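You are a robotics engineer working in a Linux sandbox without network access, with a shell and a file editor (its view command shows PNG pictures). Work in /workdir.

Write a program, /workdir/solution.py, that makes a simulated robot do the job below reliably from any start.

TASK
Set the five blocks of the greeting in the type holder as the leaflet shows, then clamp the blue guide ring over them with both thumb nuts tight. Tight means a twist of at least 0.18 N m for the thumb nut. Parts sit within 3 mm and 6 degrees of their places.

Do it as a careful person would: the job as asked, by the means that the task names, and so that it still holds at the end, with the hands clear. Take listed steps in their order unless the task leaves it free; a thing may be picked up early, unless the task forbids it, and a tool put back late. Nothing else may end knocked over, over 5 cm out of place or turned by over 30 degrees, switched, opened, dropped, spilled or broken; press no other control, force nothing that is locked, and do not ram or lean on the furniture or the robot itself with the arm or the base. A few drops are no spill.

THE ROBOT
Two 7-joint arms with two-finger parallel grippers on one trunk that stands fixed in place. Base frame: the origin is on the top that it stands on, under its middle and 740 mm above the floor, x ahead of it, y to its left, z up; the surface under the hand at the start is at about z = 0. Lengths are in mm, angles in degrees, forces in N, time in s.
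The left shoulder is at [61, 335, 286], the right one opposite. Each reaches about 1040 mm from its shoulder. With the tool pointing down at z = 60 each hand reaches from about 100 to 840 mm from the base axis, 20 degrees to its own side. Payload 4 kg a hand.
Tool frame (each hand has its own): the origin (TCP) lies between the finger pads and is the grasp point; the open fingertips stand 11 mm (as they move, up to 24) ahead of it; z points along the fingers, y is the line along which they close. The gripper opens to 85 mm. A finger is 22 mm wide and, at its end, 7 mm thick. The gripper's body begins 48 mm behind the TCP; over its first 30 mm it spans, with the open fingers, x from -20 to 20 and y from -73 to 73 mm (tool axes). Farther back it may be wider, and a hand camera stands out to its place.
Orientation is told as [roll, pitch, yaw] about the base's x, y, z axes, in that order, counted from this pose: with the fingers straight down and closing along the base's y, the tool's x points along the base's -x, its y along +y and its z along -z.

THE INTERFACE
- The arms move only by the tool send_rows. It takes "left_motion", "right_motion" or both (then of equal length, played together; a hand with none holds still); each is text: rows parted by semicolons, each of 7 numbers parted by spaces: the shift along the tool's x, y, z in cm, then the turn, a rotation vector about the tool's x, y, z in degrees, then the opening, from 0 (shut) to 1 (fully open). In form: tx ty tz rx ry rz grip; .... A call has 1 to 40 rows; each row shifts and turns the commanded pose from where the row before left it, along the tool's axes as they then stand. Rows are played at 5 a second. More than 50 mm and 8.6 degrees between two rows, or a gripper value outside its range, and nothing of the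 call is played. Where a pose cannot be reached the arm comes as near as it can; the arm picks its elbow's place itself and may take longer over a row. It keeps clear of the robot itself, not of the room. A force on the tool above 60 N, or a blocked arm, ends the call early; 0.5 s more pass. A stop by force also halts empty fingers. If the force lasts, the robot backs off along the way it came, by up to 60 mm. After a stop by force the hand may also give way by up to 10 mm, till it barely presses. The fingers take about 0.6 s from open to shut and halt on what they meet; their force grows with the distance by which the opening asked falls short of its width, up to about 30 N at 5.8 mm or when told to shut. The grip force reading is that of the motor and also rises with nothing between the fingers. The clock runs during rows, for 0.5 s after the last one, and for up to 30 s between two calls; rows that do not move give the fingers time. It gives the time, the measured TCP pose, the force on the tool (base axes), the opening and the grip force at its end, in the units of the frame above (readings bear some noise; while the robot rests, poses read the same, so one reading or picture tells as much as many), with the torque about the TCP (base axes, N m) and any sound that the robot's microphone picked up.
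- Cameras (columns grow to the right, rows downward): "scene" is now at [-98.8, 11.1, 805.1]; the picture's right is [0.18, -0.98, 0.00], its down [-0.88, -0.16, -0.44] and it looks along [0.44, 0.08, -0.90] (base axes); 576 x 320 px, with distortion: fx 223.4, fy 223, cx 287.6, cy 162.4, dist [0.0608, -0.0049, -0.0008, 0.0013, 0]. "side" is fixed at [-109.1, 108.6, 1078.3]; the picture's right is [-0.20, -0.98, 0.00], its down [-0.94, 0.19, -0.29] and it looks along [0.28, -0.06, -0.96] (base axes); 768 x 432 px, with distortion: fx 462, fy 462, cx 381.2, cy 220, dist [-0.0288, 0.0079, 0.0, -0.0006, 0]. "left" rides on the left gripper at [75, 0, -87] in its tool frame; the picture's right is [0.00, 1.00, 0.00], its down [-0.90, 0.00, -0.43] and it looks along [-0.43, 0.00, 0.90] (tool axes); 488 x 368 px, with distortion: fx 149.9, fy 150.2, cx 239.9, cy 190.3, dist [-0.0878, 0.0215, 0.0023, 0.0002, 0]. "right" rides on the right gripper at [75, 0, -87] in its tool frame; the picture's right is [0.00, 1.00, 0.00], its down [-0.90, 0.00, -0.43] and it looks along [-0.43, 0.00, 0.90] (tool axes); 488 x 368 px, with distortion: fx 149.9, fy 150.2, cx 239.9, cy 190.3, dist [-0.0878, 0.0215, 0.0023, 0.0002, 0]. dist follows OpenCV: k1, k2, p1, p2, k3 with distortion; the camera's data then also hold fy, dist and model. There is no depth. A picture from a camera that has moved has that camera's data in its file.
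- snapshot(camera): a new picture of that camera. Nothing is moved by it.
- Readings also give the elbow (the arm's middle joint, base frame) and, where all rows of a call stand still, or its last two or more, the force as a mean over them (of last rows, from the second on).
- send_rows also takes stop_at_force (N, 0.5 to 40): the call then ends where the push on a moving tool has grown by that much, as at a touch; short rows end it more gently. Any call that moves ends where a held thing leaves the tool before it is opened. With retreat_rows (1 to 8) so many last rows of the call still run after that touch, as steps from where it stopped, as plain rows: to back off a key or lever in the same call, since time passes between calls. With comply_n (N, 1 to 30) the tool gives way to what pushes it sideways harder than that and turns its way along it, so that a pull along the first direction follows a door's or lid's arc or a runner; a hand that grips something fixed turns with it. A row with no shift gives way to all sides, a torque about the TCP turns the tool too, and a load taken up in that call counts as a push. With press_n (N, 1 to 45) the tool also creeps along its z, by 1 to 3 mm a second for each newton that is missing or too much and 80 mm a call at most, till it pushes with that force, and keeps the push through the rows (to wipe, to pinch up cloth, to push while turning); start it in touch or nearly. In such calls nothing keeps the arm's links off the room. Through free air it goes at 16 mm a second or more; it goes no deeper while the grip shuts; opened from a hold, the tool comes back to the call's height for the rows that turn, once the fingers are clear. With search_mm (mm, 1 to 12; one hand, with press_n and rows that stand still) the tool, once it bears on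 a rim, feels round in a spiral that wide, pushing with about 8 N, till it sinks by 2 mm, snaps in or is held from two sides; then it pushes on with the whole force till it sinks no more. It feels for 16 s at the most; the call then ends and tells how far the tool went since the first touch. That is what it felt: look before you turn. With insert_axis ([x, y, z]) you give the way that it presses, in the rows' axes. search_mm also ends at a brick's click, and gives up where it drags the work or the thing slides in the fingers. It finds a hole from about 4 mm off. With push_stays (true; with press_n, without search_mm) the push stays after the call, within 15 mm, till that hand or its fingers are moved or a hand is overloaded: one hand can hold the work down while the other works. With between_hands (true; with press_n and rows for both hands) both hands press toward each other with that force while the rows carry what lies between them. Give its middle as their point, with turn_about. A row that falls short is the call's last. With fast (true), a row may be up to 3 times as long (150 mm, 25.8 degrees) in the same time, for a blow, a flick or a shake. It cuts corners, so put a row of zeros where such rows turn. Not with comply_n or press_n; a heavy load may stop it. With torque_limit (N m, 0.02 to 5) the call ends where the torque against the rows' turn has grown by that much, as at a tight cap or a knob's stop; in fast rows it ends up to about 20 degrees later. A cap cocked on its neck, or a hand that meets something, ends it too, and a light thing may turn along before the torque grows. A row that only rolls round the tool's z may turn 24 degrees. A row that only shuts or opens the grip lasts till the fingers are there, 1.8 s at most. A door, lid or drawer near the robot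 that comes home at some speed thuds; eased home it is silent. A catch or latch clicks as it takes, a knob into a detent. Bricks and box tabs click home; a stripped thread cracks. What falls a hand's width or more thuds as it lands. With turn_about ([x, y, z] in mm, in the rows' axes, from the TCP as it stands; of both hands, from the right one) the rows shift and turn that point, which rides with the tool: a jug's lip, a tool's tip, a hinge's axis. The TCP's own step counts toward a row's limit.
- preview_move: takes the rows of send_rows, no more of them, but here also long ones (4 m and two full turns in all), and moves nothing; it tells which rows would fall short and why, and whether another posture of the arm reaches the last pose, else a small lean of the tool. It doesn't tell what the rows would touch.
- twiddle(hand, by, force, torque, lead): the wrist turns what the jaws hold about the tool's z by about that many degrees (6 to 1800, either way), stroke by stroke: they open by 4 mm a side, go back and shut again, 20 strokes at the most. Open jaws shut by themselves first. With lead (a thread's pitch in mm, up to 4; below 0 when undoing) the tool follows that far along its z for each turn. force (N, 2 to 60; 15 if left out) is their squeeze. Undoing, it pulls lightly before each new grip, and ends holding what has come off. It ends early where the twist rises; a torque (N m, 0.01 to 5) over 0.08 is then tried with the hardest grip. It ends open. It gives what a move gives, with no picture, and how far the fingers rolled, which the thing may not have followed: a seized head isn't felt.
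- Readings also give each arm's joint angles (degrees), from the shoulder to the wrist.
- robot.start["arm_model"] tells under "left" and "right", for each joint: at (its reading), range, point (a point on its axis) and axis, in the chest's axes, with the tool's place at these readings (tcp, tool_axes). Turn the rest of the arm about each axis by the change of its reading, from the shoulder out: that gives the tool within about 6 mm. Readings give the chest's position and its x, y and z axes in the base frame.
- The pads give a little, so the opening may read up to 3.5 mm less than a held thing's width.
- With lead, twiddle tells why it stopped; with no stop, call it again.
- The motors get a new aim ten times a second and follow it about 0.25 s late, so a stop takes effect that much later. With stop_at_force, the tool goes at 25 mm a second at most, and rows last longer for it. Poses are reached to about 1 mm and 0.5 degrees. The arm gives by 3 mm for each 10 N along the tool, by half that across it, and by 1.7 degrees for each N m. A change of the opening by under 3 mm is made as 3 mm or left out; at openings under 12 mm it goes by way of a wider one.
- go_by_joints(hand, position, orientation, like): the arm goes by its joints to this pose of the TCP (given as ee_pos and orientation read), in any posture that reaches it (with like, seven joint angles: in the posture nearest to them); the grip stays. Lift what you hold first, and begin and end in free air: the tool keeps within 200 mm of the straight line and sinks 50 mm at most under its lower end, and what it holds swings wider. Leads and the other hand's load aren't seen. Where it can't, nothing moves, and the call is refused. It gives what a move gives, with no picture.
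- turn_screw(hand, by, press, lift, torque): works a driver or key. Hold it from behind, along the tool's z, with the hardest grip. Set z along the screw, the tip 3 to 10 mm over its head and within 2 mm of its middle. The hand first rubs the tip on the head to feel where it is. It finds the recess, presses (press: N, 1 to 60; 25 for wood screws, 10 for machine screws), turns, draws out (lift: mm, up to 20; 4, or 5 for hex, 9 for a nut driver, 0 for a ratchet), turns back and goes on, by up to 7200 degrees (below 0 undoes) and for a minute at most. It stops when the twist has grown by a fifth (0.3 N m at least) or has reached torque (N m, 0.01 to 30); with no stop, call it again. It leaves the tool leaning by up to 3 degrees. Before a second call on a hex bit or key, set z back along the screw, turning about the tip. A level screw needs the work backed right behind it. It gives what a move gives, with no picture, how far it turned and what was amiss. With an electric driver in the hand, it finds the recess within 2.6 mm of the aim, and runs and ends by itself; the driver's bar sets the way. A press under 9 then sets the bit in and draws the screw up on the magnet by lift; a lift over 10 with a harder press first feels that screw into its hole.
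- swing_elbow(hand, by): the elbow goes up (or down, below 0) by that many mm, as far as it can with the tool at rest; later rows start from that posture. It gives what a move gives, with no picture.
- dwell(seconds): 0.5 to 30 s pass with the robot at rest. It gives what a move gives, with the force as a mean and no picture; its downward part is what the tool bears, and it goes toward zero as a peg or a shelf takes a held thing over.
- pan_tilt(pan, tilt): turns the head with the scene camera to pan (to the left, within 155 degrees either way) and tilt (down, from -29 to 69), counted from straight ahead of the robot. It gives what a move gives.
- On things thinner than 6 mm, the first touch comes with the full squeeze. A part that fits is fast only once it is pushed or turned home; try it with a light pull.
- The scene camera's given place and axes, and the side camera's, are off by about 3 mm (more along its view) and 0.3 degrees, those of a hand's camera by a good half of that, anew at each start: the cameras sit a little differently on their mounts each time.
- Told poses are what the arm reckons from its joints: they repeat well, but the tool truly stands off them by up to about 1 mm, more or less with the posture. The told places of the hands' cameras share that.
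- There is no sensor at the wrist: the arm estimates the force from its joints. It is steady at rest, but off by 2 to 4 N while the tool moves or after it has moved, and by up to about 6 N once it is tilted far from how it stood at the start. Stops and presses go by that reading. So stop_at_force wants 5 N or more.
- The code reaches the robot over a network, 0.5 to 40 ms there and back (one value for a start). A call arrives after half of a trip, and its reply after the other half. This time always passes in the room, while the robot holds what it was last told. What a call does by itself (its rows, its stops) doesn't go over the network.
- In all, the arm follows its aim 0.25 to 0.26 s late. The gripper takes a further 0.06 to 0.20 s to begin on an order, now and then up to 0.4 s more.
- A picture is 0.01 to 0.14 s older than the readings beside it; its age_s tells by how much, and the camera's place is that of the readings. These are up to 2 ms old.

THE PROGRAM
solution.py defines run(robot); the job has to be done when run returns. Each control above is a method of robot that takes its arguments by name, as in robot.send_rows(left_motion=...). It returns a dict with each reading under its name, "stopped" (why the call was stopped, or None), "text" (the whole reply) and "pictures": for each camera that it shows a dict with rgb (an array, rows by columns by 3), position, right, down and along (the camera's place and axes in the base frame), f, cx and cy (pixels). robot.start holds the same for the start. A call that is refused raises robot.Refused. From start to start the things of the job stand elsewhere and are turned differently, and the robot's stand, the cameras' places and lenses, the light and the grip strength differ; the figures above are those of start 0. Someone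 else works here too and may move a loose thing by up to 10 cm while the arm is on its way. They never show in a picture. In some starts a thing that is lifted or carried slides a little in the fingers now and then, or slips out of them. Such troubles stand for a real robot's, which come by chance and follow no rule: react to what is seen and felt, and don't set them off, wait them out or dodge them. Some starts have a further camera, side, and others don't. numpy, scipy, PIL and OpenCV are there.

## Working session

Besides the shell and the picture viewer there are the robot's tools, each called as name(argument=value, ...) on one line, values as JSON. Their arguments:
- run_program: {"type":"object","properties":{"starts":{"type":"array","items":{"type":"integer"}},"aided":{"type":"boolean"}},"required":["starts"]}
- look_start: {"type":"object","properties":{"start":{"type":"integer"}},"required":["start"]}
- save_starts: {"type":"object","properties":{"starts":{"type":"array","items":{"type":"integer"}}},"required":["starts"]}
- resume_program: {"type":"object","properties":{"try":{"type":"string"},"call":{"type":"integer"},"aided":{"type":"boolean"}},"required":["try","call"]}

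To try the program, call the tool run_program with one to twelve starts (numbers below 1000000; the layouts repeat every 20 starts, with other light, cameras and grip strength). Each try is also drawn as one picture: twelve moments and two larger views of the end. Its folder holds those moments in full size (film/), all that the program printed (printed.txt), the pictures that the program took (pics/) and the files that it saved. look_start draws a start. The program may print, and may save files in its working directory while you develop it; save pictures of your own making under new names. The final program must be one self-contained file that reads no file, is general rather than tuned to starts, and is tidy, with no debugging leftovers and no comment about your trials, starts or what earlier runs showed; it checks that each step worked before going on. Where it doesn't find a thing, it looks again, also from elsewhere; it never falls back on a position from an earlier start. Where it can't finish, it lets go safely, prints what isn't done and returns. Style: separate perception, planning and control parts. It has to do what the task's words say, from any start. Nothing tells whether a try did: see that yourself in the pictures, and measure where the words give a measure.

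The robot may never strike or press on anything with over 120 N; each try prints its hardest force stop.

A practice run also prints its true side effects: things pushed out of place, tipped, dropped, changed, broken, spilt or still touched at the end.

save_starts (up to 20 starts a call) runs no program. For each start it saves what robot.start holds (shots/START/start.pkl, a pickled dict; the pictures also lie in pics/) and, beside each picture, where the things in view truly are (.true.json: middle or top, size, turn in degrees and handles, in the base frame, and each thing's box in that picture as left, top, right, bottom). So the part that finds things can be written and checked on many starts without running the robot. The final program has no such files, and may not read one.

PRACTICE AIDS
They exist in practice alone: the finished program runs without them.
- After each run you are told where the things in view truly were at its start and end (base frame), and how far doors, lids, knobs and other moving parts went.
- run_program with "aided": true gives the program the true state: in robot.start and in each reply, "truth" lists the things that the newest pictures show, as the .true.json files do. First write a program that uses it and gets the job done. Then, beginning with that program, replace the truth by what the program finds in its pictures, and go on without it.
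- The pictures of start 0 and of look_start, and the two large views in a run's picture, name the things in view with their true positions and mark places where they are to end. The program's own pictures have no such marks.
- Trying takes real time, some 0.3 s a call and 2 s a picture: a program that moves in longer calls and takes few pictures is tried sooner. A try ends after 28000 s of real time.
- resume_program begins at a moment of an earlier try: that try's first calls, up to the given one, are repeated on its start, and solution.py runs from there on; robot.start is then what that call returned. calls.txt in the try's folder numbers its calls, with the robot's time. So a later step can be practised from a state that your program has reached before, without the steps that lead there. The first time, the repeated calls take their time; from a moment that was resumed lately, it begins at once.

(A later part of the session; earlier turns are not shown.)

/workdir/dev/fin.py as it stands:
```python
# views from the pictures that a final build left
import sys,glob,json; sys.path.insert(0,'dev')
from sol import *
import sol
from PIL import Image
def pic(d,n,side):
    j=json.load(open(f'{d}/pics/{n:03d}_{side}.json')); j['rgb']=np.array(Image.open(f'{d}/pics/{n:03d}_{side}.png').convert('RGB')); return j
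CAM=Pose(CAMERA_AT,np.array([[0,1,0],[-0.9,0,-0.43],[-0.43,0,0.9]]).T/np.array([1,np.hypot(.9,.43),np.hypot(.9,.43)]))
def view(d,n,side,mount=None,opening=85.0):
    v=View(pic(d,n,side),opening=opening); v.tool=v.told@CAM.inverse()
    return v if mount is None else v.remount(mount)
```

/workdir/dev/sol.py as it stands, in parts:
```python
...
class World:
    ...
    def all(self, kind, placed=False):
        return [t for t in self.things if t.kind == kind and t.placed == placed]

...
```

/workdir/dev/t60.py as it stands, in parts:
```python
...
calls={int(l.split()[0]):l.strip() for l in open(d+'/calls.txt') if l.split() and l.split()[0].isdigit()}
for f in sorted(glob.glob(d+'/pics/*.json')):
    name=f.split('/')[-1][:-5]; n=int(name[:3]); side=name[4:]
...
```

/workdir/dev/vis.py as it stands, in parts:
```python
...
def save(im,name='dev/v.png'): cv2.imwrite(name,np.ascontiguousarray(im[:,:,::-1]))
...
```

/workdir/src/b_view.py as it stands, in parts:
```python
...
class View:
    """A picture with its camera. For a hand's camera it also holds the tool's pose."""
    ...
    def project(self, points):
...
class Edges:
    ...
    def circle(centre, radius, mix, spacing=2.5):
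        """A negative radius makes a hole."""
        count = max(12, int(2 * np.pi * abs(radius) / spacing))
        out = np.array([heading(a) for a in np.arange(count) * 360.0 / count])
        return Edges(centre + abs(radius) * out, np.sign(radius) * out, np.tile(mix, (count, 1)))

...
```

```bash
cd /workdir && cat src/e_world.py
```

```text
# ======================================================================================
# Perception: what is known to be where
# ======================================================================================

CLOSE_RANGE = 235.0         # from farther than this a small thing is noted but not told apart
GOOD_MISFIT, SURE_MISFIT = 0.15, 0.09
SEAT_TOLERANCE = 2.2
RING_FREEDOM = np.array([30.0, 30.0, 10.0, 3.0, 3.0, 30.0])
REST_POINTS = np.array([(x, y, REST_TOP) for x in (26, -26) for y in range(-45, 46, 5)], float)
HALF_TURN = Pose.level((0, 0, 0), 180.0)


@dataclass(eq=False)
class Thing:
    kind: str               # a block's name, "nut", "ring", "rest", "holder" or "unknown"
    pose: Pose
    view: View = None       # the close view that the pose was last measured in; without one the thing is only a hint
    radius: float = 0.0     # of an unknown thing
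    sureness: float = 0.0   # that a block's print is read the right way up; of other things, that they are there
    placed: bool = False
    loose: bool = False     # a nut on its stud that has not been felt to be tight
    astray: bool = False    # it may lie anyhow, so that one picture doesn't tell its pose
    visits: int = 0

    def doubt(self):
        self.view, self.placed, self.loose, self.astray, self.visits = None, False, False, True, 0


def reading_sureness(view, name, pose, misfit):
    """How much better a block fits this way round than the other; below zero if it fits worse."""
    return 2 * np.log(fit_standing(view, name, pose @ HALF_TURN, (True,))[1] / misfit)


def identify(view, island):
    """(kind, pose, misfit) of the upright block or nut that best explains an island or a part of it."""
    found = []
    centre = view.on_level(island.pixels.mean(0), BLOCK_HEIGHT)
    for likeness, name, pose in glyph_guesses(view, centre, island.radius)[:2]:
        if likeness > 0.65:
            found.append((name, *fit_standing(view, name, pose)))
    brass = island.pixels[(view.masks["brass"][island.pixels[:, 1], island.pixels[:, 0]] > 0.5) | (island.radius < 20)]
    if len(brass) > 25:
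        pose = Pose(view.on_level(brass.mean(0), NUT_HEIGHT - 3) - UP * (NUT_HEIGHT / 2 - 3))
        found.append(("nut", *fit_standing(view, "nut", pose, (False, False, True))))
    note("identify", island.centre.round(), int(island.area), [(k, round(m, 3)) for k, _, m in found])  #dbg
    return min(found, key=lambda f: f[2], default=(None, None, 1.0))


def is_close(view, point, extra=0.0):
    """Whether a hand's camera looks down on a point from near by."""
    sight = point - view.camera.p
    return view.tool is not None and np.linalg.norm(sight) < CLOSE_RANGE + extra and apart(point, view.camera.p) < extra - 1.15 * sight[2]


def level_at(pose, z):
    return Pose.level((*pose.p[:2], z), pose.yaw)


def rest_shown(view, pose):
    """How much wood a picture shows in the place of a ring's rest that stands under this pose."""
    return view.mask_at("warm", level_at(pose, 0.0)(REST_POINTS)).mean()


def level_ring(view, pose):
    """For a ring that lies about level on the table or on its rest, the exact pose; else None."""
    z = RING_THICK + REST_TOP * (pose.p[2] > (10.0 if rest_shown(view, pose) > 0.3 else 14.0))
    slack = 8.0 if view.camera is view.told else 3.5
    return level_at(pose, z) if pose.tilt < 3.5 and abs(pose.p[2] - z) < slack else None


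def upper_face(kind):
    if kind == "ring":
        return RING_POINTS
    return corners(kind)[corners(kind)[:, 2] > 0] * [0.7, 0.7, 1.0]


def is_gone(view, thing):
    """Whether the picture shows bare table in the place of a small thing."""
    if np.linalg.norm(thing.pose.p - view.camera.p) > (400 if view.tool else 1400):
        return False
    spread = 5.0 if thing.kind != "unknown" and view.tool else 14.0
    points = thing.pose.p + np.array([(x, y, 0) for x in (-1, -0.5, 0, 0.5, 1) for y in (-1, -0.5, 0, 0.5, 1)]) * spread
    return view.mask_at("table", points).min() > 0.5


def colour_share(views, colour, points):
    """The share of the points in sight at which the pictures show a colour; 1 with none in sight."""
    shown = np.concatenate([view.mask_at(colour, points)[view.sees(points)] for view in views])
    return shown.mean() if shown.size else 1.0


def has_left(views, thing):
    """Whether the pictures show neither a part's upper face nor another part over it."""
    return colour_share(views, "print", thing.pose(upper_face(thing.kind))) < 0.85


def sits_at(views, kind, pose):
    """Whether the pictures show a block or the ring in just this pose, or a nut on the stud there."""
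    if kind == "nut":
        points = pose([8.0 * heading(angle) + UP * (NUT_HEIGHT / 2 + 1) for angle in range(0, 360, 20)])
        return colour_share(views, "warm", points) > 0.7
    if kind == "ring":
        found = fit_ring(views, pose, RING_FREEDOM)
        return found is not None and np.linalg.norm(pose.step_to(found) / [1, 1, 1, 1.3, 1.3, 1.3]) < SEAT_TOLERANCE
    marks = [find_mark(view, kind, pose, 4.0) for view in views if view.sees(pose(upper_face(kind))).all()]
    note("sits", kind, [(round(likeness, 2), shift[:2].round(1).tolist()) for likeness, shift in marks])  #dbg
    return bool(marks) and all(likeness > 0.65 and np.linalg.norm(shift) < SEAT_TOLERANCE for likeness, shift in marks)


def find_displaced(views, kind, seat):
    """The pose of a block or the ring that has moved a little from its seat, or None."""
    if kind == "ring":
        return fit_ring(views, seat, RING_FREEDOM)
    marks = [find_mark(view, kind, seat, 8.0) for view in views if view.sees(seat(upper_face(kind))).all()]
    shifts = np.array([shift for likeness, shift in marks if likeness > 0.65])
    note("displaced", kind, [(round(likeness, 2), shift[:2].round(1).tolist()) for likeness, shift in marks])  #dbg
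    return seat @ Pose(shifts.mean(0)) if len(shifts) > max(1, len(marks) / 2) and np.ptp(shifts, axis=0).max() < 2.5 else None


class World:
    """The things on the table, kept up to date by every picture that it is shown."""

    def __init__(self, leaflet):
        self.leaflet = leaflet
        self.things = []
        self.shunned = []       # tool poses in which taking a thing has not worked
        self.table = np.zeros(table_map(20.0).shape[:2], bool)

    def all(self, kind, placed=False):
        return [t for t in self.things if t.kind == kind and t.placed == placed]

    def one(self, kind, placed=False):
        return next(iter(self.all(kind, placed)), None)

    @property
    def holder(self):
        return self.one("holder")

    @property
    def to_do(self):
        return list((Counter(PARTS) - Counter(t.kind for t in self.things if t.placed and not t.loose)).elements())

    @property
    def missing(self):
        """The kinds of the things that are not accounted for."""
        return list((Counter(("holder", *PARTS)) - Counter(t.kind for t in self.things if t.placed or t.view)).elements())

    @property
    def fallen(self):
        """Strays that have not been measured yet."""
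        return [t for t in self.things if t.astray and t.view is None]

    @property
    def strays(self):
        """Those that have."""
        return [t for t in self.things if t.astray and t.view]

    @property
    def unsecured(self):
        """The parts in the holder that a hand may shift. Under a nut nothing can move."""
        return [t for t in self.things if t.placed and (t.loose or not self.all("nut", placed=True))]

    @property
    def free_studs(self):
        """The seats, in the holder's frame, that have no nut yet."""
        return [seat for seat in NUT_SEATS if all(apart(nut.pose.p, self.holder.pose(seat.p)) > STUD_X for nut in self.all("nut", placed=True))]

    def forget(self, things):
        self.things = [t for t in self.things if t not in things]

    def replace(self, thing):
        self.forget([t for t in self.things if t.kind == thing.kind])
        self.things.append(thing)

    def on_table(self, points, margin):
        """Whether points lie well inside the hull of the table that has been seen, and neither at its front edge nor behind the leaflet's foot."""
        sides = ConvexHull(table_map(20.0)[self.table][:, :2]).equations
        along, behind, _ = np.moveaxis(self.leaflet.inverse()(points), -1, 0)
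        inside = (np.asarray(points)[..., :2] @ sides[:, :2].T + sides[:, 2]).max(-1) < -margin
        return inside & (behind > margin + 25 - TABLE_FRONT) & ((behind < 0) | (np.abs(along) > LEAFLET_WIDTH / 2 + 0.6 * behind))

    def observe_table(self, view):
        self.table |= ndimage.binary_opening(view.mask_at("table", table_map(20.0)) > 0.9, np.ones((3, 3)))

    def observe(self, view, held=None):
        self.observe_table(view)
        if view.tool is not None:
            self.observe_leaflet(view)
        self.observe_holder(view)
        if held != "ring" and not self.one("ring", placed=True):
            self.observe_ring(view)
        self.observe_small_things(view)

    def observe_leaflet(self, view):
        def foot(eye):
            edges = Edges.line((15 - LEAFLET_WIDTH / 2, 0, 0), (LEAFLET_WIDTH / 2 - 15, 0, 0), (0, -1, 0), PAPER, 5.0)
            return edges.only(np.linalg.norm(edges.points - eye, axis=1) < 300)

        if len(foot(self.leaflet.inverse()(view.camera.p)).points) > 30:
            fit = fit_edges([view], foot, self.leaflet, np.array([10.0, 10.0, 0.01, 0.01, 0.01, 1.0]))
            if fit.share > 0.7 and fit.count > 25:
                self.leaflet = fit.pose

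    def fit_holder(self, view, pose):
        shape = partial(holder_shape, ringed=bool(self.one("ring", placed=True)))
        fit = fit_edges([view.blinded(view.blind + view.masks["print"])], shape, level_at(pose, 0.0), ON_TABLE, (9, 5, 3, 1.5, 1.5))
        note("holder fit", ps(fit.pose), round(fit.share, 2), fit.count, round(fit.spread))  #dbg
        return fit

    def shows_seated_ring(self, view):
        ring = self.one("ring", placed=True)
        return ring is not None and colour_share([view], "print", ring.pose(np.vstack([RING_POINTS, TAB_POINTS]))) > 0.9

    def observe_holder(self, view):
        """A guess takes the holder elsewhere only when its place has been seen to be bare, or has been looked at in vain."""
        holder = self.holder
        if holder and is_close(view, holder.pose.p, 30.0) and view.sees(holder.pose(PLATE_POINTS)).sum() > 2:
            fit = self.fit_holder(view, holder.pose)
            if fit.is_sure:
                self.move_holder(fit.pose, view)
            if fit.share > 0.6 or fit.share > 0.4 and slide(fit.pose, holder.pose) < 1.5 or self.shows_seated_ring(view):
                return
            holder.view, holder.sureness = None, 0.0 if holder.visits else np.inf
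        elif holder and view.mask_at("table", holder.pose(PLATE_POINTS)).mean() > 0.45:
            holder.view, holder.sureness = None, 0.0
        elif holder and holder.view:
            return
        for guess, score in guess_holder(view):
            fit = self.fit_holder(view, guess) if is_close(view, guess.p, 30.0) else None
            sure = fit is not None and fit.is_sure
            elsewhere = holder is None or apart(guess.p, holder.pose.p) > 12 and score > holder.sureness
            if sure or elsewhere and score > 1.33:
                if holder is None:
                    self.things.append(Thing("holder", guess))
                self.move_holder(fit.pose if sure else guess, view if sure else None, score)
                return

    def move_holder(self, pose, view, sureness=0.0):
        """The holder keeps the way round that it had, and what is in it goes along."""
        holder = self.holder
        if abs(wrap(pose.yaw - holder.pose.yaw)) > 90:
            pose = pose @ HALF_TURN
        for thing in self.things:
            if thing.placed:
                thing.pose = pose @ holder.pose.inverse() @ thing.pose
        holder.pose, holder.view, holder.sureness, holder.visits = pose, view, sureness, 0

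    def observe_ring(self, view):
        ring = self.one("ring")
        guesses = [guess for guess in guess_ring(view, REST_TOP + RING_THICK) if self.on_table(guess.p, 30.0)]
        if ring and ring.astray:
            if ring.view is None and guesses and apart(ring.pose.p, guesses[0].p) > 60:
                ring.pose = guesses[0]
            return
        shown = ring is not None and view.sees(ring.pose(RING_POINTS)).mean() > 0.6
        if shown and view.mask_at("table", ring.pose(RING_POINTS)).mean() > 0.5:
            self.forget([ring])
            ring, shown = None, False
        for guess in ([ring.pose] if shown else []) + guesses:
            pose = is_close(view, guess.p, 30.0) and fit_ring([view], guess, RING_FREEDOM)
            pose = pose and level_ring(view, pose)
            if pose:
                self.move_ring(view, Thing("ring", pose, view))
                return
        if guesses and (ring is None or shown and view.mask_at("blue", ring.pose(RING_POINTS)).mean() < 0.5):
            self.move_ring(view, Thing("ring", guesses[0], visits=ring.visits if ring else 0))

    def move_ring(self, view, ring):
        """The rest is known from the ring that lies on it."""
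        self.replace(ring)
        rest = self.one("rest")
        if rest is None or rest_shown(view, ring.pose) > max(rest_shown(view, rest.pose), 0.3):
            self.replace(Thing("rest", level_at(ring.pose, 0.0)))

    def observe_small_things(self, view):
        small = [t for t in self.things if t.kind in SMALL + ("unknown",)]
        self.forget([t for t in small if not t.placed and t not in self.fallen and is_gone(view, t)])
        known = self.all("rest") + [t for t in self.things if t.kind in SMALL and (t.placed or (t.view if t.astray else self.track(view, t)))]
        for _ in range(3):
            count = len(known)
            for island in small_things(view, [points for thing in known for points in thing_hulls(thing, 1.15)]):
                if not self.on_table(island.centre, 15.0) or not island.whole:
                    continue
                kind, pose, misfit = identify(view, island) if is_close(view, island.centre) else (None, None, 1.0)
                if misfit < self.tolerated_misfit(kind):
                    known.append(self.add_part(view, kind, pose, misfit))
                elif view.tool is None or is_close(view, island.centre, 70.0):
                    self.add_unknown(view, island)
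            if len(known) == count:
                break

    def tolerated_misfit(self, kind):
        """A find has to fit well if the thing is thought to be elsewhere, or if anything may lie anyhow.
        One picture doesn't tell whether a fallen nut is upside down."""
        if kind not in self.to_do or kind == "nut" and any(thing.kind == kind for thing in self.fallen):
            return 0.0
        return GOOD_MISFIT if kind in self.missing and not self.fallen else SURE_MISFIT

    def track(self, view, thing):
        """Measure a known part anew where it was. Tells whether it is still there."""
        if not (is_close(view, thing.pose.p) and view.sees(thing.pose(corners(thing.kind)), 0.0).all()):
            return False
        pose, misfit = fit_standing(view, thing.kind, thing.pose)
        step = thing.pose.step_to(pose)
        note("track", thing.kind, step[[0, 1, 5]].round(1), round(misfit, 3))  #dbg
        if misfit > GOOD_MISFIT or np.linalg.norm(step[:3]) > 5 or abs(step[5]) > 6:
            return False
        self.update_part(view, thing, pose, misfit)
        return True

    @staticmethod
    def update_part(view, thing, pose, misfit):
        thing.pose, thing.view, thing.visits = pose, view, 0
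        if thing.kind != "nut" and thing.sureness < 2:
            thing.sureness += reading_sureness(view, thing.kind, pose, misfit)
            note("sureness", thing.kind, round(thing.sureness, 2))  #dbg
            if thing.sureness < 0:
                thing.pose, thing.sureness = pose @ HALF_TURN, -thing.sureness

    def add_part(self, view, kind, pose, misfit):
        thing = Thing(kind, pose)
        self.update_part(view, thing, pose, misfit)
        self.forget([t for t in self.things if t.kind in SMALL and not t.placed and thing_solids(thing)[0].distance(t.pose.p) < 5])
        self.forget([t for t in self.all("unknown") if apart(t.pose.p, pose.p) < 8 + half_size(kind)[0]])
        self.forget(self.all(kind) if kind != "nut" else [])
        self.things.append(thing)
        return thing

    def add_unknown(self, view, island):
        ring = self.one("ring")
        if ring and apart(ring.pose.p, island.centre) < 62 and not is_close(view, island.centre):
            return
        if self.holder and np.all(np.abs(self.holder.pose.inverse()(island.centre)[:2]) < np.array(PLATE) / 2):
            return
        parts = view.shadow([t.pose(corners(t.kind) * 1.3) for t in self.things if t.kind in SMALL])
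        if parts[island.pixels[:, 1], island.pixels[:, 0]].mean() > 0.6:
            return
        thing = next((t for t in self.all("unknown") if apart(t.pose.p, island.centre) < 22), None)
        if thing is None:
            self.things.append(Thing("unknown", Pose(island.centre), radius=min(island.radius, 30.0), sureness=island.shore))
            return
        if is_close(view, island.centre):
            thing.pose, thing.radius = Pose(island.centre), min(island.radius, 30.0)
        thing.sureness += island.shore

    def remeasure_holder(self, views):
        """Of several pictures that show the holder, the steepest tells its place best."""
        view = min(views, key=lambda view: apart(view.camera.p, self.holder.pose.p))
        fit = self.fit_holder(view, self.holder.pose)
        if fit.is_sure:
            self.move_holder(fit.pose, view)

    def check_placed(self, views):
        """Doubt the parts in the holder that the pictures don't show in their seats."""
        self.remeasure_holder(views)
        for thing in self.unsecured:
            if not sits_at(views, thing.kind, thing.pose):
                thing.doubt()

    def unseat(self, thing):
        """A part that has to come out of the holder again counts as a stray whose pose is known."""
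        thing.placed, thing.astray, thing.view = False, True, self.holder.view

    def free_covered_seats(self):
        """The middle row and the ring have to come off again if a part that goes in before them is not in its seat."""
        out = set(self.to_do) - set(self.missing)
        for thing in self.things:
            if thing.placed and thing.kind in ("lovely", "ring") and out & set(PARTS[:PARTS.index(thing.kind)]):
                self.unseat(thing)

    def sort_out(self, views, centre):
        """Account for the missing parts round a point, from pictures taken on all sides of it.
        A stray ring hides what is under it, so that waits till the ring is away."""
        if self.holder and self.holder.view in views:
            self.remeasure_holder(views)
        near = [t for t in self.things if t.kind in PARTS + ("unknown",) and apart(t.pose.p, centre) < STRAY_RANGE]
        for thing in near:
            measured = thing.view or thing in self.unsecured
            lost = thing.kind in SMALL and not thing.placed and thing.view not in views and apart(thing.pose.p, centre) < STRAY_RANGE / 2
            if measured and (thing.astray or lost or has_left(views, thing)):
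                thing.doubt()
        while thing := self.find_seated(views) or self.find_stray(views, centre):
            hints = [t for t in self.all(thing.kind) + self.all("unknown") if t.view is None]
            self.forget([t for t in hints if t in near or t.astray or t.kind == thing.kind != "nut"])
            self.things.append(thing)
            note("found", thing.kind, ps(thing.pose), thing.placed, thing.astray)  #dbg
            if thing.kind == "ring" and thing.astray:
                break
        for thing in self.things:
            if thing.astray and thing.view is views[0] and apart(thing.pose.p, centre) > STRAY_RANGE / 2:
                thing.doubt()

    def find_seated(self, views):
        """A missing block, or the ring, that sits where it belongs or close to that; or None."""
        shown = self.holder and self.holder.view in views
        for kind in (kind for kind in self.missing if shown and kind in SEATS):
            seat = self.holder.pose @ SEATS[kind]
            if sits_at(views, kind, seat):
                return Thing(kind, seat, placed=True)
            if pose := find_displaced(views, kind, seat):
                return Thing(kind, pose, views[0], astray=True)
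        return None

    def find_stray(self, views, centre):
        """The missing part that explains most of what no known thing does, or None."""
        known = [t for t in self.things if t.view or t.placed or t.kind in ("holder", "rest")]
        results = {kind: StraySearch(views, kind, centre, known, self.on_table).run() for kind in dict.fromkeys(self.missing) if kind != "holder"}
        if not any(results.values()):
            return None
        kind = max(filter(results.get, results), key=lambda k: results[k][0])
        pose = results[kind][1]
        if kind == "ring":
            pose = fit_ring(views, pose, RING_FREEDOM) or pose
            level = level_ring(views[0], pose)
            return Thing(kind, level or pose, views[0], astray=level is None)
        for seat in self.free_studs if kind == "nut" and self.one("ring", placed=True) else ():
            if apart(pose.p, self.holder.pose(seat.p)) < 8.0:
                return Thing(kind, self.holder.pose @ seat, placed=True, loose=True)
        standing = level_at(pose, half_size(kind)[2])
        if pose.tilt < 5 and abs(pose.p[2] - standing.p[2]) < 2.5:
            for thing in (Thing(kind, standing), Thing(kind, standing @ HALF_TURN)):
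                if self.track(views[0], thing):
                    return thing
        return Thing(kind, pose, views[0], astray=True)
```

```bash
cd /workdir && cat > dev/t61.py <<'E'
import sys; sys.path.insert(0,'dev')
from fin import *
import cv2
d='runs/047_start74'
P=np.array([228,-725,9.0])
tiles=[]
for f in sorted(glob.glob(d+'/pics/*.json')):
    name=f.split('/')[-1][:-5]; n=int(name[:3]); side=name[4:]
    if n<115: continue
    v=view(d,n,side) if side in('left','right') else View(pic(d,n,side))
    if n in (115,124,127,134,150,155,158,163,188,245,246,249,252,287,288,290,292,345,348,351):
        im=pic(d,n,side)['rgb'].copy()
        try:
            px=v.project(P[None])[0]
            if np.all(np.isfinite(px)): cv2.circle(im,(int(px[0]),int(px[1])),12,(255,0,0),1)
        except Exception as e: print(e)
        cv2.putText(im,name,(5,15),0,0.5,(255,255,0),1)
        tiles.append(cv2.resize(im,(400,300)))
while len(tiles)%5: tiles.append(np.zeros((300,400,3),np.uint8))
Image.fromarray(np.vstack([np.hstack(tiles[i:i+5]) for i in range(0,len(tiles),5)])).save('/tmp/a.png')
E
python dev/t61.py; grep -n "def \|^class \|^[A-Z_, ]* = " src/b_view.py src/d_scene.py src/a_base.py | cut -c1-200
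```

```text
OpenCV(4.12.0) :-1: error: (-5:Bad argument) in function 'circle'
> Overload resolution failed:
>  - Can't parse 'center'. Sequence item with index 0 has a wrong type
>  - Can't parse 'center'. Sequence item with index 0 has a wrong type

src/b_view.py:5:TABLE_COLOUR = np.array([72.0, 100.0, 107.0], np.float32)
src/b_view.py:8:def balanced(rgb):
src/b_view.py:22:class View:
src/b_view.py:25:    def __init__(self, picture, tool=None, opening=None):
src/b_view.py:36:    def masks(self):
src/b_view.py:48:    def mask_at(self, name, points):
src/b_view.py:54:    def remount(self, mount):
src/b_view.py:59:    def project(self, points):
src/b_view.py:69:    def rays(self, pixels):
src/b_view.py:76:    def on_level(self, pixels, z):
src/b_view.py:80:    def sample(self, pixels):
src/b_view.py:84:    def within(self, pixels, border=2):
src/b_view.py:88:    def shadow(self, hulls):
src/b_view.py:96:    def hide(self, hulls):
src/b_view.py:100:    def blinded(self, blind):
src/b_view.py:106:    def sees(self, points, margin=2.0):
src/b_view.py:115:    def behind_gripper(self, points, margin):
src/b_view.py:124:def gripper_boxes(opening):
src/b_view.py:135:def crosses_box(eye, points, low, high):
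src/b_view.py:145:class Edges:
src/b_view.py:153:    def line(a, b, normal, mix, spacing=3.0):
src/b_view.py:158:    def circle(centre, radius, mix, spacing=2.5):
src/b_view.py:165:    def rectangle(length, width, z, mix, corner, spacing=3.0):
src/b_view.py:174:    def join(parts):
src/b_view.py:177:    def only(self, keep):
src/b_view.py:180:    def facing(self, eye):
src/b_view.py:187:class EdgeHits:
src/b_view.py:196:    def misses(self, pose):
src/b_view.py:200:def find_edges(view, shape, pose, reach):
src/b_view.py:233:def solve(residuals, size, steps=4):
src/b_view.py:245:ON_TABLE = np.array([30.0, 30.0, 0.3, 0.05, 0.05, 30.0])     # how freely a fit may shift and turn a thing
src/b_view.py:246:EDGE_SCATTER = 0.3                                            # pixels
src/b_view.py:250:class Fit:
src/b_view.py:257:    def is_sure(self):
src/b_view.py:261:def fit_edges(views, shape, pose, freedom=ON_TABLE, reaches=(6, 3, 1.5, 1.5)):
src/b_view.py:267:        def residuals(x):
src/b_view.py:277:def fit_mount(views, shape, pose):
src/b_view.py:285:        def residuals(x):
src/b_view.py:299:NOT_TEAL = np.array([1.0, -0.8, -0.2])
src/b_view.py:300:BRIGHT = np.array([0.34, 0.33, 0.33])
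src/b_view.py:301:BLUE = np.array([-0.3, -0.7, 1.0])
src/b_view.py:302:PAPER = np.array([1.0, -0.4, 0.0])
src/b_view.py:303:PLATE_POINTS = np.array([(x, y, PLATE_TOP) for x in (-65, -35, 0, 35, 65) for y in (-33, 33)], float)
src/b_view.py:304:RING_POINTS = np.array([(RING_OUTER + RING_INNER) / 2 * heading(a) for a in range(0, 360, 30)])
src/b_view.py:305:TAB_POINTS = np.array([(s * x, y, 0) for s in (1, -1) for x in (50, 56, 62, 68) for y in (-11, -7, 7, 11)], float)
src/b_view.py:308:def holder_shape(eye, ringed=False):
src/b_view.py:313:    def sight_at(z):
src/b_view.py:326:def ring_shape(eye):
src/b_view.py:339:def fit_ring(views, guess, freedom):
src/b_view.py:341:    def tabs_shown(pose):
src/d_scene.py:5:LEAFLET_WIDTH, LEAFLET_HEIGHT, LEAFLET_LEAN, LEAFLET_DEPTH = 420.0, 265.0, 0.5, 193.0
src/d_scene.py:6:TABLE_FRONT = 590.0         # from the leaflet's foot to the table's front edge
src/d_scene.py:7:MAP_LOW, MAP_HIGH = np.array([-120.0, -800.0]), np.array([950.0, 850.0])
src/d_scene.py:10:def table_map(step):
src/d_scene.py:16:def box_kernel(boxes, yaw, step):
src/d_scene.py:25:def best_places(score_at, yaws, grid, count):
src/d_scene.py:34:def leaflet_points(xs, heights):
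src/d_scene.py:39:def leaflet_score(views, pose):
src/d_scene.py:47:    def table_at(points):
src/d_scene.py:50:    def printed(view):
src/d_scene.py:57:def find_leaflet(views):
src/d_scene.py:64:    def score_at(yaw):
src/d_scene.py:83:def guess_holder(view):
src/d_scene.py:90:    def score_at(yaw):
src/d_scene.py:100:class Island:
src/d_scene.py:109:    def centre(self):
src/d_scene.py:113:    def radius(self):
src/d_scene.py:117:def islands(view, colour, z, known=()):
src/d_scene.py:139:def guess_ring(view, z):
src/d_scene.py:149:def small_things(view, known=()):
src/a_base.py:24:PLATE = (156.0, 92.0)           # the holder's plate; its long side is the holder's x
src/a_base.py:25:PLATE_TOP = 15.0
src/a_base.py:26:POCKET, POCKET_FLOOR = (54.9, 42.9), 6.0
src/a_base.py:27:POCKET_PLAY = 0.45              # between the set type and each wall of the pocket
src/a_base.py:28:STUD_X, STUD_TOP = 60.0, 44.0
src/a_base.py:29:COLLAR_RADIUS, COLLAR_TOP = 12.0, 25.0
src/a_base.py:31:BLOCK_WIDTH, BLOCK_HEIGHT = 14.0, 23.0
src/a_base.py:32:BLOCK_LENGTH = {"a": 18.0, "have": 36.0, "heart": 23.0, "day": 31.0, "lovely": 54.0}
src/a_base.py:33:SLOTS = {"a": (-18.0, 14.0), "have": (9.0, 14.0), "heart": (-15.5, -14.0), "day": (11.5, -14.0), "lovely": (0.0, 0.0)}    # in the leaflet's order
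src/a_base.py:35:RING_OUTER, RING_INNER, RING_THICK = 45.0, 35.0, 6.0
src/a_base.py:36:TAB_END, TAB_WIDTH, HOLE_RADIUS = 74.0, 28.0, 3.2
src/a_base.py:37:REST_TOP = 12.0
src/a_base.py:38:REST_BARS = [(np.array([x, 0.0, 6.0]), np.array(half)) for x, half in ((26, (4.0, 50.0, 6.0)), (-26, (4.0, 50.0, 6.0)), (0, (26.0, 7.0, 6.0)))]
src/a_base.py:40:NUT_RADIUS, NUT_HEIGHT, NUT_HEAD, NUT_NECK, NUT_BORE = 12.9, 15.0, 8.5, 7.0, 3.25
src/a_base.py:41:THREAD_PITCH = 1.0
src/a_base.py:43:SMALL = (*BLOCK_LENGTH, "nut")
src/a_base.py:44:PARTS = (*SLOTS, "ring", "nut", "nut")
src/a_base.py:46:ARM_AXIS = {"left": np.array([60.0, 330.0]), "right": np.array([60.0, -330.0])}
src/a_base.py:47:SHOULDER_Z, WRIST_TO_TCP = 286.0, 309.5
src/a_base.py:48:FULL_OPENING = 85.0
src/a_base.py:49:CAMERA_AT = np.array([75.0, 0.0, -87.0])
src/a_base.py:50:TOOL_DOWN = np.diag([-1.0, 1.0, -1.0])
src/a_base.py:51:UP, SIDEWAYS = np.array([0.0, 0.0, 1.0]), np.array([1.0, 1.0, 0.0])
src/a_base.py:52:CORNER_SIGNS = np.array(list(itertools.product((-1.0, 1.0), repeat=3)))
src/a_base.py:55:def wrap(angle, period=360.0):
src/a_base.py:59:def heading(angle):
src/a_base.py:63:def bearing(vector):
src/a_base.py:67:def turn(vector):
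src/a_base.py:72:def turn_vector(matrix):
src/a_base.py:76:def apart(a, b):
src/a_base.py:81:def spaced(half, step):
src/a_base.py:87:class Pose:
src/a_base.py:90:    def __init__(self, p=(0.0, 0.0, 0.0), R=None):
src/a_base.py:95:    def level(p, yaw):
src/a_base.py:99:    def tool(p, yaw, lean=(0.0, 0.0, 0.0)):
src/a_base.py:103:    def __matmul__(self, other):
src/a_base.py:106:    def __call__(self, points):
src/a_base.py:109:    def inverse(self):
src/a_base.py:112:    def shifted(self, by):
src/a_base.py:115:    def nudged(self, step):
src/a_base.py:119:    def step_to(self, other):
src/a_base.py:123:    def yaw(self):
src/a_base.py:127:    def tilt(self):
src/a_base.py:130:    def yaw_and_lean(self):
src/a_base.py:138:def slide(a, b):
src/a_base.py:143:SEATS = {kind: Pose((*slot, POCKET_FLOOR + BLOCK_HEIGHT / 2)) for kind, slot in SLOTS.items()}       # in the holder's frame
src/a_base.py:145:NUT_SEATS = [SEATS["ring"] @ Pose((x, 0, NUT_HEIGHT / 2)) for x in (STUD_X, -STUD_X)]
src/a_base.py:148:def half_size(kind):
src/a_base.py:155:def corners(kind):
src/a_base.py:162:def hulls(kind):
src/a_base.py:170:class Solid:
src/a_base.py:173:    def __init__(self, pose, half, rounding=0.0, margin=0.0, hollow=None):
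src/a_base.py:177:    def rod(a, b, radius, margin=2.5):
src/a_base.py:182:    def distance(self, points):
src/a_base.py:191:TABLE = Solid(Pose((0, 0, -100)), (3000, 3000, 100), margin=1.0)
src/a_base.py:192:ROBOT_SOLIDS = [Solid.rod((0, 0, 0), (0, 0, 60), 47), Solid(Pose((0, 0, 80)), (42, 22, 25), margin=2.5),
src/a_base.py:197:def thing_solids(thing, margin=0.0):
src/a_base.py:218:def finger_reach(opening):
```

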